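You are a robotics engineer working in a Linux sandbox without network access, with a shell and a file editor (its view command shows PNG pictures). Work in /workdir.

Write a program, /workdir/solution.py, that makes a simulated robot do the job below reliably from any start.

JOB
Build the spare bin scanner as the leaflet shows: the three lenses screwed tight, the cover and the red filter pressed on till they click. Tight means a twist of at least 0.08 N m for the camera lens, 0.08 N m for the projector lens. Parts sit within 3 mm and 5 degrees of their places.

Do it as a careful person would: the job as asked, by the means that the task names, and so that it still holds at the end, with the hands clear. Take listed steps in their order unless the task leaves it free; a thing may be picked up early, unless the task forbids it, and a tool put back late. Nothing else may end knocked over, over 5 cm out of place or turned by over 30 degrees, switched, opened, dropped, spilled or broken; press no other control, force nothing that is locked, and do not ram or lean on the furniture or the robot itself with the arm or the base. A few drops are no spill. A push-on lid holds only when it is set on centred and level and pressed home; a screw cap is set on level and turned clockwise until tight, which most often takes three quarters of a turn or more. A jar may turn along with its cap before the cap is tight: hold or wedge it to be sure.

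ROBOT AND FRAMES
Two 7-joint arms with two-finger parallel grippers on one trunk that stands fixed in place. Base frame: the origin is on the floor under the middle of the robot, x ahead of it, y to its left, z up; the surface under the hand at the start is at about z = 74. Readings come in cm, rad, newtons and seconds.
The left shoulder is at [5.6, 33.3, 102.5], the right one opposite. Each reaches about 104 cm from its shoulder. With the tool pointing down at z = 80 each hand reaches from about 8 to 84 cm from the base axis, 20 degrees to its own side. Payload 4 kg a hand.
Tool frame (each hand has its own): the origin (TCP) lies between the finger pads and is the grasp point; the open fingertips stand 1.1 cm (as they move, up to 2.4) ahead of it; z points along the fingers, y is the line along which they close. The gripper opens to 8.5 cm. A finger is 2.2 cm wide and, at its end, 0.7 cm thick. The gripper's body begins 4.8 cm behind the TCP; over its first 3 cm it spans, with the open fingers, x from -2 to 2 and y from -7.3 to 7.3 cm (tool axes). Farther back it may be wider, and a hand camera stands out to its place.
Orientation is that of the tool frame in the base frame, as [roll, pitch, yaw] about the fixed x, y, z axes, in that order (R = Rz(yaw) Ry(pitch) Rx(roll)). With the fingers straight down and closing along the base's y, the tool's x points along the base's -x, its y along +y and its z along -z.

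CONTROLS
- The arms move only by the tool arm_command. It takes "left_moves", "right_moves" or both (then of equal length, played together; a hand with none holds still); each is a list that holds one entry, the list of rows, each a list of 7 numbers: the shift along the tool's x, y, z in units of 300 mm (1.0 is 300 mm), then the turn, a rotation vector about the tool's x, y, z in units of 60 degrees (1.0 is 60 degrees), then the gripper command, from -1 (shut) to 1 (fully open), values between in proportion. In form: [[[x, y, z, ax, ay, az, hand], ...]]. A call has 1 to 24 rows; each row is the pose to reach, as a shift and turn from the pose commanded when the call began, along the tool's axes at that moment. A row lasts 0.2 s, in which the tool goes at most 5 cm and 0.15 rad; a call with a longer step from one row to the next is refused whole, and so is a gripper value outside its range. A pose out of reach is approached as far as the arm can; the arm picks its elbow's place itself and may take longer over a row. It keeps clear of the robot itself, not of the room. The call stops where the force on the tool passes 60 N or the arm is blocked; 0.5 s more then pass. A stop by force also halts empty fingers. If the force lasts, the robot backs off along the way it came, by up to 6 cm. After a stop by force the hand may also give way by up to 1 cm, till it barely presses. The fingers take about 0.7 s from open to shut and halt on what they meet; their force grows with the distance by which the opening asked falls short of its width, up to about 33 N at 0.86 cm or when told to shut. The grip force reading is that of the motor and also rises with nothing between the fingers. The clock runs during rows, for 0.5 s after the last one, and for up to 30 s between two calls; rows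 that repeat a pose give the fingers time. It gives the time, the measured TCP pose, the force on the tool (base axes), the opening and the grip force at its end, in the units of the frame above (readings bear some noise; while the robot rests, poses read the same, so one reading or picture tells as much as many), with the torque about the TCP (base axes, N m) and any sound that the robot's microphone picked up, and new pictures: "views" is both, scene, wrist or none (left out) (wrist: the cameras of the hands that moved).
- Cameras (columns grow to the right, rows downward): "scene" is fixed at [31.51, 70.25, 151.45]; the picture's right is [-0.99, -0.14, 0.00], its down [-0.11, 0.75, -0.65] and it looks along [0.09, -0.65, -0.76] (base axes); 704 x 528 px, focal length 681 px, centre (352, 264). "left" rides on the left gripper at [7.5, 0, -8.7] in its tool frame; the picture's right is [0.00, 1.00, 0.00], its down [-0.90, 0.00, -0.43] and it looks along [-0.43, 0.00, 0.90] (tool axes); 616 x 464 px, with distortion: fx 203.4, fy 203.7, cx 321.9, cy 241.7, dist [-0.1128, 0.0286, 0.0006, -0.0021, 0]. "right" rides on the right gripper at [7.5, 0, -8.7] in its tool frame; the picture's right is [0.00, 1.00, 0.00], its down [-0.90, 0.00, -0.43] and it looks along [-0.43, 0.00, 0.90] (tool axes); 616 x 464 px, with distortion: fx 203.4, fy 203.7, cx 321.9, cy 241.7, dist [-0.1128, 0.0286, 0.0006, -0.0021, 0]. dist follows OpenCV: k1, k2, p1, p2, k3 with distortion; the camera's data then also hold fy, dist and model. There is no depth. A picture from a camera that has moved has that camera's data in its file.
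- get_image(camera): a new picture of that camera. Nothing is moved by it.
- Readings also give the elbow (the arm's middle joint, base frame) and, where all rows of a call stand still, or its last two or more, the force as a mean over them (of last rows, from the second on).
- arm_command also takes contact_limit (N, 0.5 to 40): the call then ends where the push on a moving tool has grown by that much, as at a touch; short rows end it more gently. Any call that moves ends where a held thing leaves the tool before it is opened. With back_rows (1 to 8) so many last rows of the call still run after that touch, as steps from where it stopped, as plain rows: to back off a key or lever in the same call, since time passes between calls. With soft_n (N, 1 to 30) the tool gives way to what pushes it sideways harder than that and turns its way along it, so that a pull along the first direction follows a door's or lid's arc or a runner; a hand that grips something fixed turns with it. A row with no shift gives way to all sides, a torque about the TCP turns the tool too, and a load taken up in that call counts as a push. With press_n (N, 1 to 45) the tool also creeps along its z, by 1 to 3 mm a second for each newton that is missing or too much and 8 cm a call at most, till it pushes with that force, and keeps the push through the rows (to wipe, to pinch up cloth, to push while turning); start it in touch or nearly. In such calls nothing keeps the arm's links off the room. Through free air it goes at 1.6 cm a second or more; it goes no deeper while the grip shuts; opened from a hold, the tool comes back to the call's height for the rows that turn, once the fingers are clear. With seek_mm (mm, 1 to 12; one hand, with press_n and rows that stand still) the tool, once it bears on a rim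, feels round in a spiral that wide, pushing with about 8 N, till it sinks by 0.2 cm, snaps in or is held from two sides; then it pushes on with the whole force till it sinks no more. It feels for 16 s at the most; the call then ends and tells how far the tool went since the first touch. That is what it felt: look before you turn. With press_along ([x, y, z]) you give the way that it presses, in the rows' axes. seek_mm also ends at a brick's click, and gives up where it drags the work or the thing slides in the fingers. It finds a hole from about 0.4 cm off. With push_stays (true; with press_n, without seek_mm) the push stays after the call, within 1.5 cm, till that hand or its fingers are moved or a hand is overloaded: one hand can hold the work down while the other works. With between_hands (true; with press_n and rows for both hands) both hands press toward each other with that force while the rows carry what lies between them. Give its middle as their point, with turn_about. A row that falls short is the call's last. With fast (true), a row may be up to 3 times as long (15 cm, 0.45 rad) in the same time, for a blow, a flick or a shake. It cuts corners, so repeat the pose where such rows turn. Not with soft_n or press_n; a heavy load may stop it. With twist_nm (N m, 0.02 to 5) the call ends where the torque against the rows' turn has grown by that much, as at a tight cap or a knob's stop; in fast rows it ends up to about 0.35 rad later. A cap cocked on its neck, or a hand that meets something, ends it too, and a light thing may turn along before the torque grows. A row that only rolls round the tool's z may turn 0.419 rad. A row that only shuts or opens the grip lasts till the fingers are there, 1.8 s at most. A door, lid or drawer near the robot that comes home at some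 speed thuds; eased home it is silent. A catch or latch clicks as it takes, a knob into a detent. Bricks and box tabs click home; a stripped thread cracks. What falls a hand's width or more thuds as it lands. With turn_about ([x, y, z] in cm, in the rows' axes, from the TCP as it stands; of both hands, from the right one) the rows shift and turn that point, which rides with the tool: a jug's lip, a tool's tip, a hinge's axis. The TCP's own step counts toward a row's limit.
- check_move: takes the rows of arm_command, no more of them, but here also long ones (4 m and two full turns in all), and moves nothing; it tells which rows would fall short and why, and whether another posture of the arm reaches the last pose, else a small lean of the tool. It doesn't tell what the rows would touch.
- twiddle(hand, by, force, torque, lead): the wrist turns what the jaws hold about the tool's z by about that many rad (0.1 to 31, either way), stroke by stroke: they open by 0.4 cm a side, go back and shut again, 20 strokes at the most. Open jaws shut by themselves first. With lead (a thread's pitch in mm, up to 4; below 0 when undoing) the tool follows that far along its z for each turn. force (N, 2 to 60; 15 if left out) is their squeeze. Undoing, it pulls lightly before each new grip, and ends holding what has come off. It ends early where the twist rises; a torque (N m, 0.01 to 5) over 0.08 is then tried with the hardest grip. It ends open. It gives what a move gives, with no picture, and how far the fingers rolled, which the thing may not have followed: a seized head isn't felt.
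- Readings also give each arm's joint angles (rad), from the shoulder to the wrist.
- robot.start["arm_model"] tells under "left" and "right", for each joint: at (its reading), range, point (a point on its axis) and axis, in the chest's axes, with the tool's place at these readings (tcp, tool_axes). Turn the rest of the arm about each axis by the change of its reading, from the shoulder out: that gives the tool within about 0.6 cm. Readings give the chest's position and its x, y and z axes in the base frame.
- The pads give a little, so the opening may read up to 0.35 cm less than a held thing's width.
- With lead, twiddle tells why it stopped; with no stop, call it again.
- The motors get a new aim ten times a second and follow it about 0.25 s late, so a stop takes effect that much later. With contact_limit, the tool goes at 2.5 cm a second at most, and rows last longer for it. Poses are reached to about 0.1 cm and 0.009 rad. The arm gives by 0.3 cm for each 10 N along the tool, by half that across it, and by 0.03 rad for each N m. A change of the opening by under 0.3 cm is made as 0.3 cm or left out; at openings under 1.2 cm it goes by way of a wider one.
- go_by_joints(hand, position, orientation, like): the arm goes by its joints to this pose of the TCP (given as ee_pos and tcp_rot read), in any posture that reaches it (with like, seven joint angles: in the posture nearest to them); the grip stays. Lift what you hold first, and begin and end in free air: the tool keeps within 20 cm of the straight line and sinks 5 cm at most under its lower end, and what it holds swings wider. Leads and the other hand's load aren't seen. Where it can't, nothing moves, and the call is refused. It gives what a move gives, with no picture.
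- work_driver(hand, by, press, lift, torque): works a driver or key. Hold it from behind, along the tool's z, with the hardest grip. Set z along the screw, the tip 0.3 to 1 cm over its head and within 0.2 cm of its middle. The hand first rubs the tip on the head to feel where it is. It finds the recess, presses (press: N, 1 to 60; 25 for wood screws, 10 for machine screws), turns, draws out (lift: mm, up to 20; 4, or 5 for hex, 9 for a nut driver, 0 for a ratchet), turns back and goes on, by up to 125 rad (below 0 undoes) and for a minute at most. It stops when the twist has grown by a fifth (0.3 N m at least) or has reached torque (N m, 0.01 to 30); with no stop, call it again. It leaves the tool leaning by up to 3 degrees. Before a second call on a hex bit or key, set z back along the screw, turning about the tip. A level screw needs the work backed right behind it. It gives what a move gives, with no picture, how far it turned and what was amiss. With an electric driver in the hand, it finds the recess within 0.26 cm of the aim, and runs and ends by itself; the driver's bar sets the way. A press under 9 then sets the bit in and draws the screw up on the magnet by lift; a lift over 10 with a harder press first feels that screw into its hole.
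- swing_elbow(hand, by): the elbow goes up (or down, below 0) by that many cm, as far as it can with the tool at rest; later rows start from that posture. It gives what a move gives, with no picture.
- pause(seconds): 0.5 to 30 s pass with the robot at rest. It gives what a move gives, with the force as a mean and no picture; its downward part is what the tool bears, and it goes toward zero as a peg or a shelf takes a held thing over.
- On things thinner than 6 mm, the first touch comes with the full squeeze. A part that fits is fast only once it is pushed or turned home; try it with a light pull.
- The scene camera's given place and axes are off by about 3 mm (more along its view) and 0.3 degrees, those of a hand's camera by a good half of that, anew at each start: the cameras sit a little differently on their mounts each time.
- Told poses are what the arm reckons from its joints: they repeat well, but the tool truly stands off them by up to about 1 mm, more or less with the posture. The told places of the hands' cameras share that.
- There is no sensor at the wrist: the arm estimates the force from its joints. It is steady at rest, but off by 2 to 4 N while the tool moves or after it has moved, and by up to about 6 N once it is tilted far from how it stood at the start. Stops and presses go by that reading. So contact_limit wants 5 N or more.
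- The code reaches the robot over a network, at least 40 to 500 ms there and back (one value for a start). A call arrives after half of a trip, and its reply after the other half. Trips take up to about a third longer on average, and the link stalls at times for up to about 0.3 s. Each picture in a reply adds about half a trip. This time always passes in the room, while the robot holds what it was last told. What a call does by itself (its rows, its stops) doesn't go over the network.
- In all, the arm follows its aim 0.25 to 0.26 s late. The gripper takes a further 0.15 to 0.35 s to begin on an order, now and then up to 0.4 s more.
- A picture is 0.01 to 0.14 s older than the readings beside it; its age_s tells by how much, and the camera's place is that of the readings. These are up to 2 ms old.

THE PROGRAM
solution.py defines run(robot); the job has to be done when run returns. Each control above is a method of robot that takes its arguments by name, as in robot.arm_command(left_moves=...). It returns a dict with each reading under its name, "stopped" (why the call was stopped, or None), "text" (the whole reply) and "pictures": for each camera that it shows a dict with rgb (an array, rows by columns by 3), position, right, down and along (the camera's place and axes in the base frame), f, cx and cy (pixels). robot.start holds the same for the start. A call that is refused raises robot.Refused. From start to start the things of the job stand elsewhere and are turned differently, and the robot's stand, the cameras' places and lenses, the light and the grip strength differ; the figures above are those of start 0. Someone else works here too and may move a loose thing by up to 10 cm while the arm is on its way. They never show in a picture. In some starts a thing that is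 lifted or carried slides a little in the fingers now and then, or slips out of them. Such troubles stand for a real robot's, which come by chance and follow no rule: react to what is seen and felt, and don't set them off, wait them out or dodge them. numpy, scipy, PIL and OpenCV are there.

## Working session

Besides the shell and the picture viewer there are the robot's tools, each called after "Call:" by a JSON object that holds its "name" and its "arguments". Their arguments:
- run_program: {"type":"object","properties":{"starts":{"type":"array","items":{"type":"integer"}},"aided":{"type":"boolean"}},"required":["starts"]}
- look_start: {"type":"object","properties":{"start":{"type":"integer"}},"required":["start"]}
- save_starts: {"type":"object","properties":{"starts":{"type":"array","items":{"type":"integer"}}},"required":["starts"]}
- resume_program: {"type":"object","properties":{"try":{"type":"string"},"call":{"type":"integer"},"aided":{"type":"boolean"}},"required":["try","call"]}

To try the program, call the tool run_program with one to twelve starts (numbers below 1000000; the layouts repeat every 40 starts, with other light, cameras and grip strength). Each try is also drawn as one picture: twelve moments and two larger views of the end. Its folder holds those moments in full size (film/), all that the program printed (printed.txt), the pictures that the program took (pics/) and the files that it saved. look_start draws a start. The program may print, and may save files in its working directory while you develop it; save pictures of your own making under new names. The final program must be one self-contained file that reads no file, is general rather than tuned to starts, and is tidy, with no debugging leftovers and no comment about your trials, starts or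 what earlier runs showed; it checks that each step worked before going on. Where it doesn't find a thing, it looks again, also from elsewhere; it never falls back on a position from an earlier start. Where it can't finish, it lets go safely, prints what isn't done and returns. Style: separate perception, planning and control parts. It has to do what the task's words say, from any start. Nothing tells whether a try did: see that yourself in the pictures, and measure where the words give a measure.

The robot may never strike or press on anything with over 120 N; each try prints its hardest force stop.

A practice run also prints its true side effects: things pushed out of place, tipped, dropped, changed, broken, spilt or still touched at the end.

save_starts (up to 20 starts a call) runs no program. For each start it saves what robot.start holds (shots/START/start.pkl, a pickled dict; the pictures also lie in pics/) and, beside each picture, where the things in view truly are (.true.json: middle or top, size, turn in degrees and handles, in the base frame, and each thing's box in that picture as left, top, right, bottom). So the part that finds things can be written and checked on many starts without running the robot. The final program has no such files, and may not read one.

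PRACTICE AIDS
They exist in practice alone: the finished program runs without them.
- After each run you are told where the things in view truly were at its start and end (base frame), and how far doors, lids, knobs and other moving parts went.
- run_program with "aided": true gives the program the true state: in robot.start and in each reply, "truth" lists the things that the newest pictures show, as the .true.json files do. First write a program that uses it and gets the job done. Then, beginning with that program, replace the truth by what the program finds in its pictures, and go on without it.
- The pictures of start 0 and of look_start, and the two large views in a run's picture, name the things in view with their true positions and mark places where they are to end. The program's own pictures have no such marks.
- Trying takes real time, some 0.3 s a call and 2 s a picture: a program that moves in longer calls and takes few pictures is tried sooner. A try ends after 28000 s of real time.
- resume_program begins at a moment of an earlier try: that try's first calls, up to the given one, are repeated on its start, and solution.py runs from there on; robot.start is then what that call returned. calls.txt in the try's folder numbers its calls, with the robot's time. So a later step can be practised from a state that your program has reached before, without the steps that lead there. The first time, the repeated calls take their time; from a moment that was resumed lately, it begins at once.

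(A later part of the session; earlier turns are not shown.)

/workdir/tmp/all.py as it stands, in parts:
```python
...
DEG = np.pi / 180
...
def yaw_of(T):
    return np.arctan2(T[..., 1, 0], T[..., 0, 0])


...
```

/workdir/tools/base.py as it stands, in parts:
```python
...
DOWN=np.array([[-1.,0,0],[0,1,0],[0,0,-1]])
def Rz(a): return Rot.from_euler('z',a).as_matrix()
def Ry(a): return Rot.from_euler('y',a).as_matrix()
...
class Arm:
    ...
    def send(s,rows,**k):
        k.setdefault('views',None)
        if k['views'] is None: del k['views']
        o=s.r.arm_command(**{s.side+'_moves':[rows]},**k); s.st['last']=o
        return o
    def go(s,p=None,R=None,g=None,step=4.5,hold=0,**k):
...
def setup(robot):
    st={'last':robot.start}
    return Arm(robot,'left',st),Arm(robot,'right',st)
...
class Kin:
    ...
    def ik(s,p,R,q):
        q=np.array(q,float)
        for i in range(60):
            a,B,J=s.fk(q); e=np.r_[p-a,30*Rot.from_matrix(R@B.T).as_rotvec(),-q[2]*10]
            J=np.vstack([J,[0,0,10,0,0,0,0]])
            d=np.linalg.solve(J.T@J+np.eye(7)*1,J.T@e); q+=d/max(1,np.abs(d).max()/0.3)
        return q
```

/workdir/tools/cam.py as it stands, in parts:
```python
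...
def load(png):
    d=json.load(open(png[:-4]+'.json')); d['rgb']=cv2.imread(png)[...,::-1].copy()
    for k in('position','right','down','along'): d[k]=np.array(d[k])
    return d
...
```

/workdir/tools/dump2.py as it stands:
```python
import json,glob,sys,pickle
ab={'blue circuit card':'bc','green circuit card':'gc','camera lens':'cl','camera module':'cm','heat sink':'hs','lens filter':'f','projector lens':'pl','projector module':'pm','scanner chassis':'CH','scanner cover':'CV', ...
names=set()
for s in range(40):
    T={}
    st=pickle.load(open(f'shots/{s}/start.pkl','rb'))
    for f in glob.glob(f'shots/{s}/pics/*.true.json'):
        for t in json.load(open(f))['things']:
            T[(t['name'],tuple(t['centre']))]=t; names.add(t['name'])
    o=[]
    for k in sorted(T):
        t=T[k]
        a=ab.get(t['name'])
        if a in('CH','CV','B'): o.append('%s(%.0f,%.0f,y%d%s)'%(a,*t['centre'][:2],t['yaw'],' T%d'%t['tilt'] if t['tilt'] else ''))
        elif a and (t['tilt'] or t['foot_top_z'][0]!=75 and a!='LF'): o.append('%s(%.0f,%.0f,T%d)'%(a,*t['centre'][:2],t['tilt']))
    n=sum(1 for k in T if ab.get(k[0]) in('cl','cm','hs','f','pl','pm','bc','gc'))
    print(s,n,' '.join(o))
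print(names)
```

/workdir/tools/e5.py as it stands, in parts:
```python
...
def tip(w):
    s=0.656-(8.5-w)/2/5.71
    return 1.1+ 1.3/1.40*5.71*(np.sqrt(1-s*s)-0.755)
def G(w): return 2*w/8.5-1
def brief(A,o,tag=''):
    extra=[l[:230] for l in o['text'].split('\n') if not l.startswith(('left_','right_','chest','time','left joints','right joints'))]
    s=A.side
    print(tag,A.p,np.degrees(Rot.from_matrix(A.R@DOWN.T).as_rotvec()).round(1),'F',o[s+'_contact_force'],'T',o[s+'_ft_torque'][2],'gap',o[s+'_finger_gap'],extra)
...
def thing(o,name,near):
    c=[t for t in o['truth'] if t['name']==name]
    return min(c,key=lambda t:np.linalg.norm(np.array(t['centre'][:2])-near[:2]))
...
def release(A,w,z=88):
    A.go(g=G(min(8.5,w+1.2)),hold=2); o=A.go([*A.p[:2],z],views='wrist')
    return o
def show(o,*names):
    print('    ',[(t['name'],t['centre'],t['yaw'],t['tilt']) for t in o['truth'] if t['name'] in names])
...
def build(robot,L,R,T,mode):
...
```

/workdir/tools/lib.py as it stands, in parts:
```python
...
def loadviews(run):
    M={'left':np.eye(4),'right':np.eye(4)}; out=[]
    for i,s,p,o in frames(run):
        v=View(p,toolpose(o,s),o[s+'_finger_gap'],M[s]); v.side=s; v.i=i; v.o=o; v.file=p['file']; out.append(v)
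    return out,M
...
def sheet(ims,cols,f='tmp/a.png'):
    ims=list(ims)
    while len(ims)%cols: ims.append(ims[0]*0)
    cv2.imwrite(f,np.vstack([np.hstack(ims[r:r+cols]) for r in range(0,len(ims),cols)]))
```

```bash
cd /workdir; cat tools/base.py tools/e5.py tools/data.py
```

```text
import numpy as np, cv2, pickle, time
from scipy.spatial.transform import Rotation as Rot
np.set_printoptions(precision=3,suppress=True)
DOWN=np.array([[-1.,0,0],[0,1,0],[0,0,-1]])
def Rz(a): return Rot.from_euler('z',a).as_matrix()
def Ry(a): return Rot.from_euler('y',a).as_matrix()
def Rx(a): return Rot.from_euler('x',a).as_matrix()
class Arm:
    def __init__(s,robot,side,st):
        s.r=robot; s.side=side; s.st=st; s.g=1.0
    @property
    def p(s): return np.array(s.st['last'][s.side+'_ee_pos'])
    @property
    def R(s): return Rot.from_euler('xyz',s.st['last'][s.side+'_tcp_rot']).as_matrix()
    def send(s,rows,**k):
        k.setdefault('views',None)
        if k['views'] is None: del k['views']
        o=s.r.arm_command(**{s.side+'_moves':[rows]},**k); s.st['last']=o
        return o
    def go(s,p=None,R=None,g=None,step=4.5,hold=0,**k):
        if g is not None: s.g=g
        p=s.p if p is None else np.array(p,float); R=s.R if R is None else R
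        for _ in range(3):
            d=s.R.T@(p-s.p); w=Rot.from_matrix(s.R.T@R).as_rotvec()
            n=max(1,int(np.ceil(max(np.linalg.norm(d)/step,np.linalg.norm(w)/0.14))))
            m=min(n,24-hold)
            rows=[[*(d*i/n/30),*(w*i/n/np.radians(60)),s.g] for i in range(1,m+1)]
            rows+=[rows[-1]]*hold
            rows=[[float(x) for x in r] for r in rows]
            o=s.send(rows,**k)
            if m==n or o['stopped']: break
        return o
    def pic(s):
        o=s.r.get_image(camera=s.side)
        return o['pictures'][s.side]
def setup(robot):
    st={'last':robot.start}
    return Arm(robot,'left',st),Arm(robot,'right',st)
CAM=np.array([7.5,0,-8.7])

class Kin:
    def __init__(s,m,chest):
        s.at=np.array(m['at']); s.pt=np.array(m['point'])+chest; s.ax=np.array(m['axis']); s.tcp=np.array(m['tcp'])+chest; s.R0=np.array(m['tool_axes']).T; s.rng=np.array(m['range'])
        s.ax/=np.linalg.norm(s.ax,axis=1)[:,None]
    def fk(s,q):
        R=np.eye(3); t=np.zeros(3); A=[];P=[]
        for a,p,d in zip(s.ax,s.pt,q-s.at):
            A.append(R@a);P.append(R@p+t)
            r=Rot.from_rotvec(a*d).as_matrix(); t=t+R@(p-r@p); R=R@r
        p=R@s.tcp+t; A=np.array(A);P=np.array(P)
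        return p,R@s.R0,np.vstack([np.cross(A,p-P).T,A.T*30])
    def ik(s,p,R,q):
        q=np.array(q,float)
        for i in range(60):
            a,B,J=s.fk(q); e=np.r_[p-a,30*Rot.from_matrix(R@B.T).as_rotvec(),-q[2]*10]
            J=np.vstack([J,[0,0,10,0,0,0,0]])
            d=np.linalg.solve(J.T@J+np.eye(7)*1,J.T@e); q+=d/max(1,np.abs(d).max()/0.3)
        return q
MAX_CALLS=260; MAX_WALL=700
import os
def tip(w):
    s=0.656-(8.5-w)/2/5.71
    return 1.1+ 1.3/1.40*5.71*(np.sqrt(1-s*s)-0.755)
def G(w): return 2*w/8.5-1
def brief(A,o,tag=''):
    extra=[l[:230] for l in o['text'].split('\n') if not l.startswith(('left_','right_','chest','time','left joints','right joints'))]
    s=A.side
    print(tag,A.p,np.degrees(Rot.from_matrix(A.R@DOWN.T).as_rotvec()).round(1),'F',o[s+'_contact_force'],'T',o[s+'_ft_torque'][2],'gap',o[s+'_finger_gap'],extra)
def wrap(a,m): return (a+m/2)%m-m/2
def yaw_now(A):
    y=np.degrees(np.arctan2(-A.R[1,0],-A.R[0,0])); sg=1 if A.side=='left' else -1
    return wrap(y-sg*150,360)+sg*150
def travel(A,p,yaw,g=None,**k):
    y0=yaw_now(A)
    if abs(yaw-y0)>170: A.go((A.p+p)/2,Rz(np.radians((y0+yaw)/2))@DOWN,g=g)
    return A.go(p,Rz(np.radians(yaw))@DOWN,g=g,**k)
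def fine(A,p,R,v=False,n=2):
    for i in range(n):
        d=A.R.T@(p-A.p); w=Rot.from_matrix(A.R.T@R).as_rotvec()
        if np.abs(d).max()<0.03 and np.abs(w).max()<0.002: break
        rows=[[*((d+[0.0,0,-0.4])/30),*((w+[0.0,0.0,0.03])/np.radians(60)),A.g],[*(d/30),*(w/np.radians(60)),A.g]]
        A.send([[float(x) for x in r] for r in rows])
        if v: print('   err',A.p-p,np.degrees(Rot.from_matrix(A.R@R.T).as_rotvec()))
def thing(o,name,near):
    c=[t for t in o['truth'] if t['name']==name]
    return min(c,key=lambda t:np.linalg.norm(np.array(t['centre'][:2])-near[:2]))
def pick(A,t,yawf,ztip,w):
    for i in range(2):
        c=t['centre']; yaw=yawf(t['yaw'])
        o=travel(A,np.array([c[0],c[1],86]),yaw,g=G(min(8.5,w+2)),views='wrist')
        t=thing(o,t['name'],np.array(c))
        if t['centre']==c: break
    p=np.array([c[0],c[1],ztip+tip(w)]); R=Rz(np.radians(yaw))@DOWN
    A.go(p,R)
    o=A.go(g=-1,hold=3); brief(A,o,'grasp '+t['name'])
    A.go([*p[:2],87],R,step=2,views='wrist')
    return p[2]
def place(A,c,yaw,z,w,press=15,v=False,up=5):
    R=Rz(np.radians(yaw))@DOWN
    travel(A,np.array([c[0],c[1],z+up]),yaw)
    A.go([c[0],c[1],z+0.4],R)
    fine(A,np.array([c[0],c[1],z+0.4]),R,v=v); A.pic()
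    o=A.go(A.p-[0,0,5],contact_limit=6,step=0.3); brief(A,o,'touch (rim at %.2f)'%z)
    if press: o=A.send([[0,0,0,0,0,0,A.g]]*6,press_n=press); brief(A,o,'press')
def release(A,w,z=88):
    A.go(g=G(min(8.5,w+1.2)),hold=2); o=A.go([*A.p[:2],z],views='wrist')
    return o
def show(o,*names):
    print('    ',[(t['name'],t['centre'],t['yaw'],t['tilt']) for t in o['truth'] if t['name'] in names])
def neutral(robot,L,R):
    K={s:Kin(robot.start['arm_model'][s],np.array([0,0,102.47])) for s in('left','right')}
    for A,sg in((L,1),(R,-1)):
        p=np.array([42,sg*36,98]); Rt=Rz(sg*1.57)@DOWN
        q=K[A.side].ik(p,Rt,K[A.side].at)
        A.st['last']=robot.go_by_joints(hand=A.side,position=p.tolist(),orientation=Rot.from_matrix(Rt).as_euler('xyz').tolist(),like=q.tolist())
def build(robot,L,R,T,mode):
    ch=np.array(T['scanner chassis'][0]['centre'][:2])
    at=lambda x: ch+[0,-x]
    for nm,x in (('green circuit card',-7.2),('blue circuit card',6.7)):
        if mode==1: continue
        z=pick(L,T[nm][0],lambda y:180,76.5,0.4)
        place(L,at(x),180,z+2.2,0.4,0,v=True); release(L,0.4)
    for t,x in zip(T['camera module'],(-11,11)):
        z=pick(L,t,lambda y:wrap(y-120,90)+120,76.5,2.9)
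        place(L,at(x),90,z+2.2,2.9,0,v=True); release(L,2.9)
    z=pick(L,T['projector module'][0],lambda y:wrap(y-140,180)+140,76.5,3.6)
    place(L,at(-2.5),90,z+2.2,3.6,0); release(L,3.6)
    if mode==0:
        z=pick(L,T['heat sink'][0],lambda y:wrap(y-140,180)+140,76.5,4)
        place(L,at(2.85),90,z+2.2,4,0); release(L,4)
    z=pick(L,T['scanner cover'][0],lambda y:90,76.2,5.6)
    place(L,at(0),90,z+2.4,5.6,0,v=True,up=7)
    for f in (10,20,35): o=L.send([[0,0,0,0,0,0,L.g]]*6,press_n=f); brief(L,o,'press %d'%f)
    show(release(L,5.6,90),'scanner cover','camera module','projector module','heat sink')
    L.go([40,40,98])
    for t,x,w,h in zip(T['camera lens']+T['projector lens'],(11,-11,-2.5),(3,3,3.4),(3.3,3.3,3.9)):
        z=pick(R,t,lambda y:-60,76.4,w)
        place(R,at(x),-30,z+4.8,w,0)
        if mode==0:
            o=robot.twiddle(hand='right',by=12,torque=0.1,lead=1); R.st['last']=o; brief(R,o,'twiddle'); R.g=G(w+0.8)
        else:
            for k in range(3):
                rows=[[0,0,0,0,0,i*0.2/np.radians(60),R.g] for i in range(1,8)]
                o=R.send(rows,press_n=6,twist_nm=0.12); brief(R,o,'turn')
                if o['stopped']: break
            show(robot.get_image(camera='right'),t['name'],'scanner chassis')
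            o=robot.twiddle(hand='right',by=12,torque=0.12,force=25); R.st['last']=o; brief(R,o,'twiddle'); R.g=G(w+0.8)
        show(release(R,w,90),t['name'],'scanner chassis')
        K=Kin(robot.start['arm_model']['right'],np.array([0,0,102.47])); Rt=Rz(-1.)@DOWN
        R.st['last']=robot.go_by_joints(hand='right',position=[*at(x),94],orientation=Rot.from_matrix(Rt).as_euler('xyz').tolist(),like=K.ik(np.array([*at(x),94]),Rt,K.at).tolist())
    t=T['lens filter'][0]
    z=pick(R,t,lambda y:-90,74.9,3.5)
    R.go([*R.p[:2],90])
    place(R,at(-2.5),-90,z+8.6,3.5,0)
    for f in (10,20): o=R.send([[0,0,0,0,0,0,R.g]]*6,press_n=f); brief(R,o,'press %d'%f)
    show(release(R,3.5,92),'lens filter','projector lens')
def collect(robot,L,R,T):
    B=T['scanner chassis'][0]['centre']
    for A,sg in((L,1),(R,-1)):
        for x,y in((-12,34),(8,34),(8,12),(-12,12)):
            A.go([B[0]+x,B[1]+sg*y,95],Rz(sg*np.pi/2)@DOWN,views='wrist')
        for dx,dy,yaw in((0,0,45),(0,8,135),(0,0,225)):
            A.go([B[0]+dx,B[1]+sg*dy,87],Rz(sg*np.radians(yaw))@DOWN,views='wrist')
        for nm in('camera module','projector module','heat sink','green circuit card','camera lens','projector lens','lens filter','scanner cover'):
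            for t in T.get(nm,[]):
                c=np.array(t['centre'])
                if (c[1]>B[1])!=(sg>0): continue
                sh=np.array([6,33*sg]); az=np.degrees(np.arctan2(*(c[:2]-sh)[::-1]))
                if np.linalg.norm(c[:2]-sh)<24: continue
                for k,yaw in enumerate((az+sg*50,az+sg*130)):
                    Rt=Rz(np.radians(yaw))@DOWN
                    travel(A,np.array([c[0],c[1],84.5])-Rt[:,0]*(2 if k else 0),yaw,views='wrist',g=1 if k else G(5))
        A.go([*A.p[:2],95]); travel(A,np.array([36,sg*48,98]),sg*90,g=1)
def run(robot):
    print(os.cpu_count(),len(os.sched_getaffinity(0)))
    L,R=setup(robot)
    T={}
    for t in robot.start['truth']: T.setdefault(t['name'],[]).append(t)
    neutral(robot,L,R)
    lp=robot.start['left_ee_pos']
    mode={tuple(v):k for k,v in MODES.items()}.get(tuple(np.round(lp,0)))
    if mode is None: collect(robot,L,R,T)
    else: build(robot,L,R,T,mode)
import pickle,glob,cv2,numpy as np,json,os
def frames(run,cams=('left','right')):
    """list of (call index, side, picture dict with rgb, reply)"""
    log=pickle.load(open(run+'/log.pkl','rb'))
    cf=run+'/hash.json'
    if os.path.exists(cf): H=json.load(open(cf))
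    else:
        H={str(int(cv2.imread(f)[::7,::7].astype('int64').sum())):f for f in sorted(glob.glob(run+'/pics/*.png'))}; json.dump(H,open(cf,'w'))
    out=[]
    last={}
    for i,(n,k,o,t,dt) in enumerate(log):
        o=last={**last,**o,"pictures":o.get("pictures")}
        for c,p in (o.get('pictures') or {}).items():
            if c in cams and str(p['hash']) in H:
                p=dict(p); p['file']=H[str(p['hash'])]; p['rgb']=cv2.imread(p['file'])[...,::-1].copy(); out.append((i,c,p,o))
    return out
```

View /workdir/start0/pics/000_scene.png

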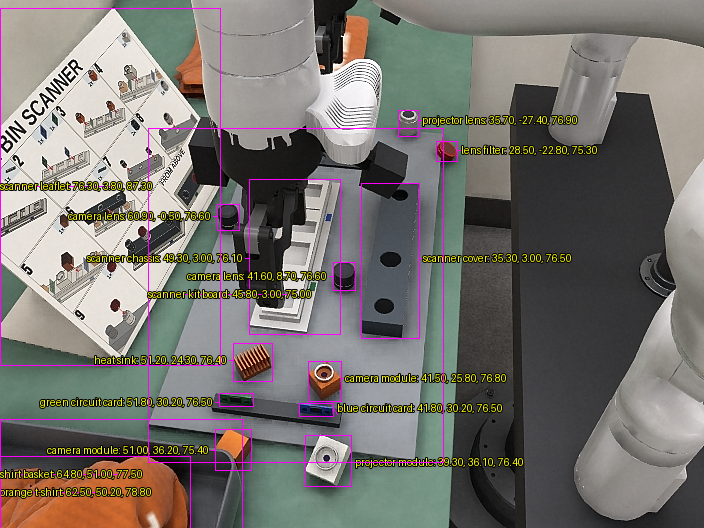

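```bash
cd /workdir; cat > tmp/t1.py <<'E'
exec(open('tools/lib.py').read())
V,M=loadviews('runs/008_start1')
for k,v in enumerate(V): print(k,v.i,v.side,v.tool[:3,3],round(yaw_of(v.tool)/DEG),v.opening, v.file[-22:])
print(V[3].o['truth'][0])
sheet([v.rgb[...,::-1] for v in V[2:8]],3)
E
python3 tmp/t1.py; python3 tools/dump2.py | head -50; cat tools/cam.py
```

```text
0 0 right [ 51.32 -17.8  101.1 ] -180 8.51 rt1/pics/000_right.png
1 0 left [ 50.08  21.   104.05] -180 8.51 art1/pics/000_left.png
2 3 left [42.33 26.95 94.98] -90 8.51 art1/pics/004_left.png
3 4 left [62.31 27.15 95.07] -90 8.51 art1/pics/005_left.png
4 5 left [62.27  4.96 94.94] -90 8.51 art1/pics/006_left.png
5 6 left [42.26  4.99 95.01] -90 8.51 art1/pics/007_left.png
6 7 left [54.35 -7.09 87.11] -135 8.51 art1/pics/009_left.png
7 8 left [54.28  1.09 86.95] -45 8.51 art1/pics/010_left.png
8 9 left [54.25 -6.97 86.91] 45 8.51 art1/pics/012_left.png
9 11 left [54.77 25.5  84.57] -139 5.04 art1/pics/015_left.png
10 12 left [53.62 27.23 84.42] -59 8.51 art1/pics/016_left.png
11 13 left [64.85 24.97 84.43] -138 5.04 art1/pics/018_left.png
12 14 left [63.7  26.53 84.56] -57 8.51 art1/pics/019_left.png
13 15 left [44.73 11.42 84.49] -159 5.04 art1/pics/021_left.png
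14 16 left [44.44 13.43 84.46] -79 8.51 art1/pics/022_left.png
15 17 left [56.86 20.14 84.47] -144 5.04 art1/pics/024_left.png
16 18 left [55.88 22.05 84.58] -64 8.51 art1/pics/025_left.png
17 21 right [ 42.32 -41.07  94.96] 90 8.51 rt1/pics/029_right.png
18 22 right [ 62.27 -40.91  95.06] 90 8.51 rt1/pics/030_right.png
19 23 right [ 62.21 -19.05  94.92] 90 8.51 rt1/pics/032_right.png
20 24 right [ 42.27 -19.06  95.08] 90 8.51 rt1/pics/033_right.png
21 25 right [54.27 -6.98 86.89] 136 8.51 rt1/pics/034_right.png
22 26 right [ 54.26 -15.    87.01] 45 8.51 rt1/pics/036_right.png
23 27 right [54.31 -7.02 87.  ] -45 8.51 rt1/pics/037_right.png
24 29 right [ 66.74 -14.74  84.44] 147 4.99 rt1/pics/040_right.png
25 30 right [ 66.05 -16.51  84.49] 67 8.51 rt1/pics/042_right.png
26 31 right [ 66.1  -28.61  84.52] 134 5.04 rt1/pics/043_right.png
27 32 right [ 64.92 -30.2   84.53] 54 8.51 rt1/pics/045_right.png
28 33 right [ 30.95 -22.05  84.36] 154 5.04 rt1/pics/046_right.png
29 34 right [ 30.45 -23.73  84.5 ] 74 8.51 rt1/pics/048_right.png
30 35 right [ 39.79 -32.83  84.51] 131 5.04 rt1/pics/049_right.png
31 36 right [ 38.49 -34.38  84.47] 50 8.51 rt1/pics/051_right.png
32 37 right [ 65.14 -34.55  84.47] 129 5.04 rt1/pics/052_right.png
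33 38 right [ 63.77 -35.94  84.54] 48 8.51 rt1/pics/054_right.png
34 39 right [40.12 -7.07 84.31] 168 5.04 rt1/pics/055_right.png
35 40 right [40.25 -9.01 84.54] 87 8.51 rt1/pics/057_right.png
{'name': 'scanner chassis', 'centre': [54.3, -7.0, 76.1], 'size': [30.0, 8.0, 2.2], 'yaw': -90.0, 'tilt': 0, 'foot_top_z': [75.0, 77.2]}
0 10 cm(51,36,T90) f(28,-23,T27) pm(39,36,T18) CH(49,3,y-90) CV(35,3,y-90) B(46,3,y-90)
1 10 cl(31,-22,T90) cm(55,26,T21) pm(65,25,T22) CH(54,-7,y-90) CV(40,-7,y-90) B(51,-7,y-90)
2 10 cm(40,2,T90) hs(43,13,T0) pm(46,30,T18) CH(64,-2,y-90) CV(50,-2,y-90) B(61,-2,y-90)
3 10 hs(54,30,T21) CH(49,-2,y-90) CV(33,2,y94) B(46,-2,y-90)
4 10 CH(61,-0,y81) CV(49,-4,y94) B(61,0,y-89)
5 10 cl(62,-35,T90) hs(23,15,T22) pm(59,19,T17) CH(44,-7,y-90) CV(29,-6,y89) B(41,-7,y-90)
6 10 cl(61,-29,T90) hs(23,-11,T23) f(24,-24,T35) CH(44,-2,y-90) CV(30,-2,y-90) B(41,-2,y-90)
7 10 f(29,-3,T34) pm(39,30,T17) CH(49,-2,y-90) CV(40,-3,y83) B(46,-2,y-90)
8 10 pm(57,16,T18) CH(49,-17,y-90) CV(35,-17,y-90) B(46,-17,y-90)
9 10 cm(27,12,T26) hs(28,3,T19) CH(49,3,y-90) CV(35,3,y-90) B(46,3,y-90)
10 10 cl(58,-24,T38) CH(51,-2,y-89) CV(29,6,y106) B(40,0,y-90)
11 10 hs(58,36,T90) CH(49,3,y-90) CV(35,3,y-90) B(46,3,y-90)
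12 10 cl(60,-28,T90) pm(43,31,T58) CH(44,-2,y-90) CV(30,-2,y-90) B(41,-2,y-90)
13 10 CH(48,-4,y-89) CV(35,-8,y70) B(44,-4,y-89)
14 10 f(29,-24,T27) pl(66,-23,T90) pm(28,30,T25) CH(49,3,y-90) CV(36,5,y-107) B(46,3,y-90)
15 10 cm(37,32,T28) CH(59,-0,y-89) CV(36,-0,y-89) B(46,-0,y-89)
16 10 cm(61,31,T0) CH(54,-2,y-90) CV(40,-5,y98) B(51,-2,y-90)
17 10 cl(21,-8,T90) cm(26,37,T90) CH(44,3,y-90) CV(30,3,y-90) B(41,3,y-90)
18 10 cm(43,43,T90) CH(51,6,y77) CV(33,11,y105) B(46,8,y-90)
19 10 hs(24,-21,T25) CH(44,-10,y-90) CV(30,-10,y-90) B(41,-10,y-90)
20 10 cm(52,36,T43) CH(49,4,y-92) CV(33,1,y77) B(46,4,y-92)
21 10 f(23,13,T36) CH(43,4,y96) CV(32,9,y95) B(41,4,y-87)
22 10 hs(32,21,T18) CH(44,-12,y-90) CV(31,-9,y91)
23 10 cm(54,41,T90) cm(63,41,T90) hs(33,25,T20) CH(62,10,y-84) CV(40,8,y-90) B(51,8,y-90)
24 10 CH(49,-5,y-91) CV(33,-4,y-83) B(46,-5,y-91)
25 10 cm(40,31,T0) cm(54,31,T90) CH(49,-3,y-116) CV(30,-2,y-90) B(41,-2,y-90)
26 10 hs(28,-2,T19) f(28,-23,T26) pm(28,-12,T22) CH(49,-7,y-89) CV(35,-7,y-89) B(46,-7,y-89)
27 10 hs(28,17,T22) f(29,-24,T24) CH(49,-5,y-88) CV(35,-6,y-88) B(46,-5,y-88)
28 10 cm(42,36,T23) cm(52,36,T42) hs(59,32,T17) f(24,-8,T29) CH(47,4,y115) CV(32,2,y88) B(41,3,y-90)
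29 10 hs(69,9,T90) CH(53,-1,y-92) CV(39,-0,y-92) B(50,-0,y-92)
30 10 f(28,-2,T21) CH(49,-7,y-90) CV(35,-7,y-90) B(46,-7,y-90)
31 10 hs(57,32,T90) CH(54,-1,y-91) CV(40,-1,y-91) B(50,-1,y-91)
32 10 cl(31,-27,T91) CH(54,-1,y-87) CV(42,-1,y81) B(50,-1,y-87)
33 10 pm(46,31,T18) CH(48,-4,y-119) CV(30,-2,y-90) B(41,-2,y-90)
34 10 cm(48,27,T56) CH(49,-7,y-90) CV(35,-7,y-90) B(46,-7,y-90)
35 10 cm(35,28,T90) f(59,-33,T0) CH(40,-6,y90) CV(29,-6,y-89) B(39,-6,y-89)
36 10 hs(23,18,T22) f(24,-30,T24) CH(44,-2,y-89) CV(30,-2,y-89) B(40,-2,y-89)
37 10 cm(57,26,T90) CH(49,-7,y-90) CV(39,-6,y-100) B(46,-7,y-90)
38 10 f(28,-25,T24) CH(49,3,y-90) CV(35,3,y-90) B(46,3,y-90)
39 10 cm(22,21,T0) hs(59,27,T0) pm(48,31,T37) CH(44,-2,y-90) CV(30,-2,y-90) B(41,-2,y-90)
{'scanner leaflet', 'orange t-shirt', 'camera module', 'camera lens', 'lens filter', 'heat sink', 'scanner kit board', 'scanner cover', 'green circuit card', 'shirt basket', 'scanner chassis', 'projector module', 'projector lens', 'blue circuit card', 'folded orange t-shirt'}
import numpy as np, cv2, json
def load(png):
    d=json.load(open(png[:-4]+'.json')); d['rgb']=cv2.imread(png)[...,::-1].copy()
    for k in('position','right','down','along'): d[k]=np.array(d[k])
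    return d
def proj(c,P):
    q=(P-c['position'])@np.array([c['right'],c['down'],c['along']]).T
    x=q[...,0]/q[...,2]; y=q[...,1]/q[...,2]
    k1,k2,p1,p2,k3=c.get('dist',[0]*5)
    r=x*x+y*y; s=1+r*(k1+r*(k2+r*k3))
    return np.stack([c['cx']+c['f']*(x*s+2*p1*x*y+p2*(r+2*x*x)),c['cy']+c.get('fy',c['f'])*(y*s+p1*(r+2*y*y)+2*p2*x*y)],-1)
def rect(c,o,ex,ey,ur,vr,ppc=60,grid=True):
    u=np.arange(ur[0]*ppc,ur[1]*ppc)/ppc; v=np.arange(vr[0]*ppc,vr[1]*ppc)/ppc
    P=np.array(o)+u[None,:,None]*np.array(ex)+v[:,None,None]*np.array(ey)
    m=proj(c,P).astype(np.float32)
    im=cv2.remap(c['rgb'],m[...,0],m[...,1],cv2.INTER_CUBIC)[...,::-1].copy()
    if grid:
        for k in range(int(np.ceil(ur[0])),int(ur[1])+1):
            x=int((k-ur[0])*ppc); cv2.line(im,(x,0),(x,10),(0,0,255)); cv2.putText(im,str(k),(x-6,24),0,0.4,(0,0,255))
            for j in range(int(np.ceil(vr[0])),int(vr[1])+1): cv2.circle(im,(x,int((j-vr[0])*ppc)),1,(0,0,255),-1)
        for j in range(int(np.ceil(vr[0])),int(vr[1])+1):
            y=int((j-vr[0])*ppc); cv2.putText(im,str(j),(2,y+4),0,0.4,(0,0,255))
    return im
```

View /workdir/tmp/a.png

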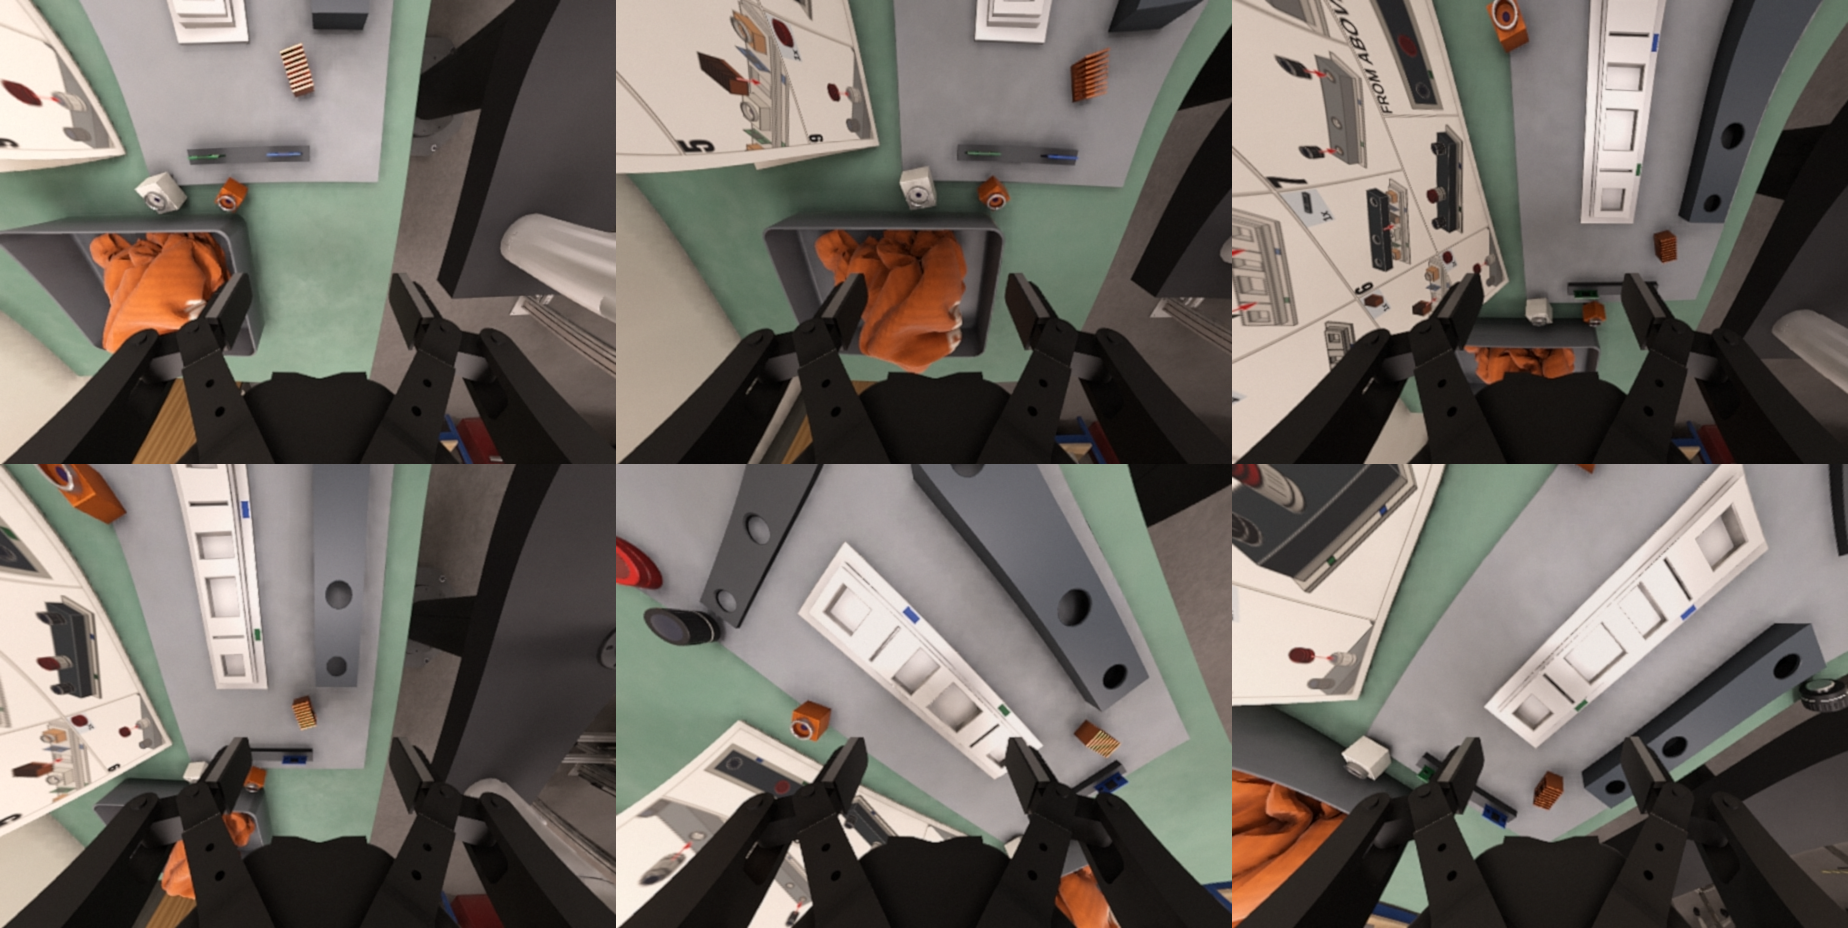

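```bash
cd /workdir; ls runs/008_start30; cut -c1-170 runs/008_start30/calls.txt | sed -n '48,120p'; cut -c1-330 runs/008_start30/printed.txt | tail -42
```

```text
calls.txt
film
film.png
hash.json
log.pkl
pics
printed.txt
solution.py
48 73.7 s arm_command
49 75.5 s arm_command
50 77.5 s arm_command
51 79.3 s arm_command
52 81.8 s arm_command
53 83.0 s arm_command
54 86.6 s arm_command
55 88.0 s arm_command
56 89.1 s arm_command
57 91.2 s arm_command
58 92.8 s arm_command
59 94.3 s arm_command
60 95.3 s arm_command
61 96.3 s arm_command
62 97.5 s arm_command
63 97.6 s get_image
64 99.3 s arm_command
65 100.5 s arm_command
66 100.7 s get_image
67 150.5 s twiddle
68 151.7 s arm_command
69 152.7 s arm_command
70 159.9 s go_by_joints
71 161.7 s arm_command
72 162.8 s arm_command
73 164.6 s arm_command
74 166.2 s arm_command
75 168.7 s arm_command
76 169.8 s arm_command
77 170.9 s arm_command
78 171.9 s arm_command
79 172.0 s get_image
80 173.8 s arm_command
81 176.9 s arm_command
82 177.1 s get_image
83 226.9 s twiddle
84 228.2 s arm_command
85 229.2 s arm_command
86 238.4 s go_by_joints
87 240.8 s arm_command
88 241.9 s arm_command
89 243.8 s arm_command
90 245.4 s arm_command
91 247.6 s arm_command
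92 248.6 s arm_command
93 249.7 s arm_command
94 250.7 s arm_command
95 250.8 s get_image
96 252.6 s arm_command
97 253.8 s arm_command
98 253.9 s get_image
99 305.3 s twiddle
100 306.9 s arm_command
101 307.9 s arm_command
102 315.0 s go_by_joints
103 316.9 s arm_command
104 318.0 s arm_command
105 320.1 s arm_command
106 321.7 s arm_command
107 322.6 s arm_command
108 324.3 s arm_command
109 325.1 s arm_command
110 326.1 s arm_command
111 327.1 s arm_command
112 327.2 s get_image
113 328.5 s arm_command
114 330.4 s arm_command
115 332.2 s arm_command
116 334.3 s arm_command
117 335.3 s arm_command
grasp camera module [45.69 23.33 78.92] [-0.4 -0.3 91.9] F [0.9, 0.3, 1.9] T 0.09 gap 2.88 []
   err [ 0.02  -0.05   0.054] [ 0.     0.034 -0.413]
   err [ 0.03  -0.04  -0.016] [-0.     0.023  0.103]
touch (rim at 81.03) [49.32  4.01 79.94] [ 0.  0. 90.] F [-0.2, -0.4, 2.5] T -0.02 gap 2.88 ["stopped in row 7 (left hand): the force on the tool changed by as much as was asked; the commanded pose now lies on the row's line, as far along as the tool got"]
grasp camera module [59.77 -5.23 78.85] [-0.2  0.  96.2] F [0.8, 0.7, 0.9] T 0.08 gap 2.88 []
   err [ 0.03  -0.03  -0.036] [ 0.286 -0.207 -0.299]
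   err [-0.01   0.01   0.074] [-0.115 -0.024  0.218]
touch (rim at 81.03) [ 49.28 -18.02  79.88] [-0.1  0.1 90.2] F [1.0, 0.0, 2.3] T 0.19 gap 2.88 ["stopped in row 9 (left hand): the force on the tool changed by as much as was asked; the commanded pose now lies on the row's line, as far along as the tool got"]
grasp projector module [30.41 22.45 78.78] [  -0.2    0.6 -137.3] F [0.6, -0.2, 0.9] T 0.08 gap 3.61 []
touch (rim at 80.96) [49.27 -4.51 79.77] [ 0.2  0.2 90.2] F [0.5, -0.5, 2.8] T 0.09 gap 3.61 ["stopped in row 8 (left hand): the force on the tool changed by as much as was asked; the commanded pose now lies on the row's line, as far along as the tool got"]
grasp scanner cover [35.33 -6.93 78.13] [ 0.3 -0.3 89.7] F [0.2, 0.4, 1.7] T 0.09 gap 5.61 []
   err [-0.07  -0.02   0.028] [ 0.287  0.033 -0.413]
   err [ 0.05   0.05  -0.002] [-0.115  0.091  0.103]
touch (rim at 80.55) [49.36 -6.91 80.18] [ 0.1  0.3 90. ] F [-0.2, -0.1, -1.0] T 0.03 gap 5.61 ["stopped in row 5 (left hand): the force on the tool changed by as much as was asked; the commanded pose now lies on the row's line, as far along as the tool got"]
press 10 [49.32 -6.93 79.86] [ 0.1 -0.1 89.9] F [-1.4, 3.7, 9.0] T 0.05 gap 5.61 []
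press 20 [49.34 -6.94 79.84] [ 0.1 -0.1 89.9] F [-4.0, 6.2, 18.6] T 0.03 gap 5.61 []
press 35 [49.32 -7.   79.34] [-0.4  0.2 90.1] F [-9.1, 8.7, 30.6] T -0.05 gap 5.61 ['heard: snap']
     [('camera module', [49.4, 4.0, 77.8], 0.0, 0), ('camera module', [49.3, -18.0, 77.8], 90.0, 0), ('projector module', [49.3, -4.5, 77.8], 90.0, 0), ('heat sink', [59.4, 22.5, 76.4], -105.0, 0), ('scanner cover', [49.3, -7.0, 78.1], -90.0, 0)]
grasp camera lens [ 50.33 -34.72  78.79] [  0.   -0.4 -60.2] F [0.2, -0.3, 0.7] T 0.01 gap 2.99 []
touch (rim at 83.52) [ 49.3  -17.97  83.25] [ -0.1  -0.4 -30. ] F [0.3, -0.7, -0.1] T 0.11 gap 2.99 ["stopped in row 5 (right hand): the force on the tool changed by as much as was asked; the commanded pose now lies on the row's line, as far along as the tool got"]
turn [ 49.34 -18.02  83.24] [ -0.   -0.3 -42.4] F [1.3, -0.8, 0.7] T 0.0 gap 2.99 ['stopped in row 2 (right hand): the torque grew by the amount asked; the commanded pose is now the measured one']
     [('scanner chassis', [49.3, -7.0, 76.1], -90.0, 0), ('camera lens', [49.3, -18.0, 81.1], 89.0, 0), ('camera lens', [32.3, -24.9, 76.6], 140.0, 0)]
twiddle [ 49.28 -18.01  83.2 ] [ -0.3  -0.9 169.4] F [1.4, -1.3, -0.6] T 0.16 gap 4.44 ['fingers rolled: 12.008', 'strokes: 5']
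     [('scanner chassis', [49.3, -7.0, 76.1], -90.0, 0), ('camera lens', [49.3, -18.0, 80.9], 122.0, 0), ('camera lens', [32.3, -24.9, 76.6], 140.0, 0)]
grasp camera lens [ 32.34 -24.83  78.75] [  0.1   0.1 -60.2] F [1.5, -1.6, 0.2] T 0.12 gap 2.99 []
touch (rim at 83.52) [49.32  4.   83.19] [  0.2   0.4 -29.7] F [1.1, -1.4, -0.2] T 0.0 gap 2.99 ["stopped in row 6 (right hand): the force on the tool changed by as much as was asked; the commanded pose now lies on the row's line, as far along as the tool got"]
turn [49.32  3.98 83.18] [  0.3   0.  -88.8] F [1.4, -0.5, -1.2] T 0.11 gap 2.99 ['stopped in row 6 (right hand): the torque grew by the amount asked; the commanded pose is now the measured one']
     [('scanner chassis', [49.3, -7.0, 76.1], -90.0, 0), ('camera lens', [49.3, -18.0, 80.9], 122.0, 0), ('camera lens', [49.3, 4.0, 81.1], 111.0, 1)]
twiddle [49.25  3.93 83.07] [  0.6  -0.3 123.9] F [1.0, -1.0, -0.7] T -0.01 gap 4.44 ['fingers rolled: 12.008', 'strokes: 5']
     [('scanner chassis', [49.3, -7.0, 76.1], -90.0, 0), ('camera lens', [49.3, -18.0, 80.9], 122.0, 0), ('camera lens', [49.3, 4.0, 80.9], 144.0, 0)]
grasp projector lens [ 44.85 -33.73  78.66] [ -0.1  -0.2 -60.3] F [1.2, -1.8, -0.9] T -0.1 gap 3.41 []
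touch (rim at 83.48) [49.33 -4.51 83.12] [ -0.    0.  -29.7] F [1.0, -1.4, -0.9] T 0.06 gap 3.41 ["stopped in row 6 (right hand): the force on the tool changed by as much as was asked; the commanded pose now lies on the row's line, as far along as the tool got"]
turn [49.3  -4.51 83.12] [  0.   -0.2 -40.7] F [1.2, -0.2, -0.2] T 0.1 gap 3.41 ['stopped in row 2 (right hand): the torque grew by the amount asked; the commanded pose is now the measured one']
     [('scanner chassis', [49.3, -7.0, 76.1], -90.0, 0), ('projector lens', [49.3, -4.5, 81.4], 140.0, 0)]
twiddle [49.3  -4.5  83.11] [ -0.   -0.3 171.9] F [-0.6, -1.2, -0.3] T 0.07 gap 5.08 ['fingers rolled: 12.008', 'strokes: 5']
     [('scanner chassis', [49.3, -7.0, 76.1], -90.0, 0), ('projector lens', [49.3, -4.5, 81.2], 173.0, 0)]
grasp lens filter [28.08 -2.09 77.3 ] [  0.2   0.  -90.2] F [-0.2, -1.5, 2.1] T -0.04 gap 3.63 []
touch (rim at 85.77) [49.36 -4.57 86.02] [  0.4   0.  -90. ] F [-0.7, -2.2, 0.3] T -0.07 gap 3.63 ["stopped in row 3 (right hand): the force on the tool changed by as much as was asked; the commanded pose now lies on the row's line, as far along as the tool got"]
press 10 [49.19 -4.52 85.91] [  0.2   0.5 -90. ] F [-5.8, -3.7, 10.0] T -0.02 gap 3.63 []
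press 20 [49.17 -4.5  85.87] [ -0.1   0.7 -89.9] F [-8.8, -5.8, 19.2] T 0.0 gap 3.63 []
     [('projector lens', [49.4, -4.5, 81.2], 172.0, 0), ('lens filter', [49.4, -4.4, 83.4], 98.0, 0)]
wall 595 s, in calls 594 s, calls 118, began 6401
```

```bash
cd /workdir; python3 - <<'E'
import re
s=open('tools/e5.py').read()
head=s[:s.index('def build(')]
body='''
def run(robot):
    print([k for k in robot.start])
    L,R=setup(robot)
    import pickle
    S=pickle.load(open('/workdir/shots/30/start.pkl','rb'))
    K=Kin(S['arm_model']['right'],np.array([0,0,102.47]))
    at=lambda x: np.array([49.3,-7.0-x])
    def home(x,yaw=-1.):
        Rt=Rz(yaw)@DOWN
        R.st['last']=robot.go_by_joints(hand='right',position=[*at(x),90],orientation=Rot.from_matrix(Rt).as_euler('xyz').tolist(),like=K.ik(np.array([*at(x),90]),Rt,np.array([0.3,0.4,0,1.7,0,1.08,1.6])).tolist())
    for x,w,z,kw in ((-2.5,3.4,83.0,dict(by=25,torque=0.12,lead=1)),(11,3.0,83.0,dict(by=25,torque=0.2,lead=1,force=25))):
        home(x); R.go([*at(x),z],Rz(-1.)@DOWN,g=G(w+1.5))
        print(R.st['last']['right_joint angles'])
        for k in range(2):
            t0=R.st['last']['time']
            o=robot.twiddle(hand='right',**kw); R.st['last']=o; brief(R,o,'twiddle'); R.g=G(w+0.8); print(o['time']-t0,o['stopped'],o['right_joint angles']); print(o['text'][-600:])
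            show(robot.get_image(camera='right'),'projector lens','camera lens','scanner chassis')
        release(R,w,90)
    home(0,-2.5)
    tl=np.radians(21); Rt=Ry(-tl)@Rz(np.pi)@DOWN
    c=np.array(thing(robot.get_image(camera='scene'),'lens filter',np.array([28,-2]))['centre']) if 0 else np.array([28.1,-2.1,75.2])
    p=c-Rt[:,2]*(tip(3.5)-0.25)
    R.go(p-Rt[:,2]*7,Rt,g=G(5.5),views='wrist'); show(R.st['last'],'lens filter')
    R.go(p,Rt); o=R.go(g=-1,hold=3); brief(R,o,'grasp')
    R.go([*p[:2],90],Rt,step=2,views='wrist')
    Rt=Rz(np.pi)@DOWN
    R.go([*at(-2.5),88],Rt,views='wrist'); show(R.st['last'],'lens filter','projector lens')
    t=thing(R.st['last'],'lens filter',at(-2.5)); d=at(-2.5)-np.array(t['centre'][:2])
    R.go([*(R.p[:2]+d),86.3],Rt)
    o=R.go(R.p-[0,0,4],contact_limit=6,step=0.3); brief(R,o,'touch')
    for f in (8,15,22,30,40):
        o=R.send([[0,0,0,0,0,0,R.g]]*5,press_n=f); brief(R,o,'press %d'%f)
    show(release(R,3.5,92),'lens filter','projector lens')
'''
open('tools/e6.py','w').write(head+body)
E
cat tools/base.py tools/e6.py tools/guard.py > solution.py; python3 -c "import ast;ast.parse(open('solution.py').read())"; python3 -c "
import pickle
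S=pickle.load(open('shots/30/start.pkl','rb')); print(S.keys())
import json,glob
for t in json.load(open(glob.glob('shots/30/pics/*scene.true.json')[0])): print(t)
" | cut -c1-250
```

```text
dict_keys(['stopped', 'text', 'time', 'left_ee_pos', 'left_tcp_rot', 'left_contact_force', 'left_ft_torque', 'left_finger_gap', 'left_grasp_force', 'left_joint angles', 'left_elbow', 'right_ee_pos', 'right_tcp_rot', 'right_contact_force', 'right_ft_t
time_s
things
```

Call:
{"name": "resume_program", "arguments": {"try": "008_start30", "call": 101, "aided": true}}

```text
start 30: the program ran to its end; ended at 447 s after 31 calls; force stops 0; side effects: none; picture: runs/009_start30/film.png
truly, at the start (base frame, cm): scanner chassis middle [49.3, -7.0, 76.1], turned -90.0 degrees; camera module middle [45.7, 23.3, 76.8], turned 2.0 degrees; camera module middle [59.8, -5.2, 76.8], turned 96.0 degrees; projector module middle [30.4, 22.4, 76.8], turned -137.0 degrees; heat sink middle [59.4, 22.5, 76.4], turned -105.0 degrees; green circuit card middle [51.8, 20.2, 76.5], turned -90.0 degrees; blue circuit card middle [41.8, 20.2, 76.5], turned -90.0 degrees; scanner cover middle [35.3, -7.0, 76.5], turned -90.0 degrees; camera lens middle [50.3, -34.7, 76.6], turned 71.0 degrees; camera lens middle [32.3, -24.9, 76.6], turned 140.0 degrees; projector lens middle [44.8, -33.7, 76.9], turned 121.0 degrees; lens filter middle [28.1, -2.1, 75.2], turned 96.0 degrees; scanner kit board middle [45.8, -7.0, 75.0], turned -90.0 degrees; scanner leaflet middle [74.1, -9.1, 87.3], turned -91.0 degrees; orange t-shirt middle [62.5, 40.2, 78.8], its own corners (two of the hem, then the upper outer ends) [[63.3, 30.8, 74.8], [60.6, 41.2, 74.6], [75.5, 32.2, 75.6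], [56.6, 33.3, 74.5]], the middle of its top edge [65.8, 51.3, 74.8], 12% lying open
truly, at the end (base frame, cm): scanner chassis middle [49.3, -7.0, 76.1], turned -90.0 degrees; camera module middle [49.3, 4.0, 77.8], turned 0.0 degrees; camera module middle [49.3, -18.0, 77.8], turned 91.0 degrees; projector module middle [49.4, -4.5, 77.8], turned 90.0 degrees; heat sink middle [59.4, 22.5, 76.4], turned -105.0 degrees; green circuit card middle [51.8, 20.2, 76.5], turned -90.0 degrees; blue circuit card middle [41.8, 20.2, 76.5], turned -90.0 degrees; scanner cover middle [49.3, -7.0, 78.1], turned -90.0 degrees; camera lens middle [49.3, -18.0, 80.9], turned 102.0 degrees; camera lens middle [49.3, 4.0, 80.9], turned 144.0 degrees; projector lens middle [49.4, -4.5, 81.2], turned 153.0 degrees; lens filter middle [49.4, -4.5, 83.2], turned 97.0 degrees; scanner kit board middle [45.8, -7.0, 75.0], turned -90.0 degrees; scanner leaflet middle [74.1, -9.1, 87.3], turned -91.0 degrees; orange t-shirt middle [62.5, 40.2, 78.8], its own corners (two of the hem, then the upper outer ends) [[63.3, 30.8, 74.8], [60.6, 41.2, 74.6], [75.5, 32.2, 75.6], [56.6, 33.3, 74.5]], the middle of its top edge [65.8, 51.3, 74.8], 12% lying open; shirt basket middle [64.8, 41.0, 77.5], turned -90.0 degrees
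 rolled: 6.545
strokes: 4
stopped: the twist at the wrist rose to the torque asked for
     [('scanner chassis', [49.3, -7.0, 76.1], -90.0, 0), ('camera lens', [49.3, -18.0, 80.9], 102.0, 0), ('camera lens', [49.3, 4.0, 80.9], 144.0, 0), ('projector lens', [49.3, -4.5, 81.2], 154.0, 0)]
twiddle [ 49.29 -18.    83.04] [  0.4  -0.5 148.2] F [0.8, -0.7, -1.4] T -0.02 gap 4.44 ['fingers rolled: 0.035', 'strokes: 2', 'stopped: the twist at the wrist rose to the torque asked for']
12.099999999999966 the twist at the wrist rose to the torque asked for [0.642, 0.646, 0.48, 1.785, -0.407, 0.81, -0.515]
.899, -0.019, 1.077, 1.794]
left_elbow: [12.8, 34.59, 143.99]
right_ee_pos: [49.29, -18.0, 83.04]
right_tcp_rot: [-3.137, 0.007, -0.555]
right_contact_force: [0.8, -0.7, -1.4]
right_mean force: [0.81, -0.73, -1.43]
right_ft_torque: [0.15, -0.02, -0.02]
right_finger_gap: 4.44
right_grasp_force: 0.1
right_joint angles: [0.642, 0.646, 0.48, 1.785, -0.407, 0.81, -0.515]
right_elbow: [26.8, -18.19, 135.91]
chest position: [0.02, -0.01, 102.49]
chest axes: [[1.0, 0.0, 0.0], [0.0, 1.0, 0.0], [0.0, 0.0, 1.0]]
fingers rolled: 0.035
strokes: 2
stopped: the twist at the wrist rose to the torque asked for
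     [('scanner chassis', [49.3, -7.0, 76.1], -90.0, 0), ('camera lens', [49.3, -18.0, 80.9], 102.0, 0), ('camera lens', [49.3, 4.0, 80.9], 144.0, 0), ('projector lens', [49.3, -4.5, 81.2], 154.0, 0)]
     [('lens filter', [28.1, -2.1, 75.2], 95.0, 21)]
grasp [27.4  -2.19 77.05] [  32.7   -0.3 -176.8] F [0.0, -0.5, -1.7] T 0.1 gap 3.48 []
     [('projector lens', [49.3, -4.5, 81.2], 154.0, 0), ('lens filter', [49.3, -4.5, 86.0], 98.0, 1)]
touch [49.3  -4.51 85.21] [ -0.4  -0.5 179.8] F [-0.1, -1.0, 1.0] T 0.05 gap 3.48 ["stopped in row 7 (right hand): the force on the tool changed by as much as was asked; the commanded pose now lies on the row's line, as far along as the tool got"]
press 8 [49.32 -4.49 85.18] [ -0.5  -0.8 179.8] F [-0.7, -0.9, 7.1] T 0.05 gap 3.48 []
press 15 [49.34 -4.5  85.16] [ -0.6  -0.8 179.8] F [-2.9, -2.1, 14.0] T 0.04 gap 3.48 []
press 22 [49.34 -4.47 85.05] [ -0.6  -1.1 179.7] F [-4.8, -3.6, 21.3] T 0.02 gap 3.48 ['heard: snap']
press 30 [49.43 -4.47 84.66] [ -1.   -0.8 179.8] F [-5.5, -4.8, 26.6] T 0.21 gap 3.43 []
press 40 [49.63 -4.48 83.22] [ -1.3  -0.6 179.8] F [-1.7, -5.1, 29.1] T 0.22 gap 3.43 []
     [('projector lens', [49.4, -4.5, 81.2], 153.0, 0), ('lens filter', [49.4, -4.5, 83.2], 97.0, 0)]
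wall 252 s, in calls 252 s, calls 32, began 8249
```

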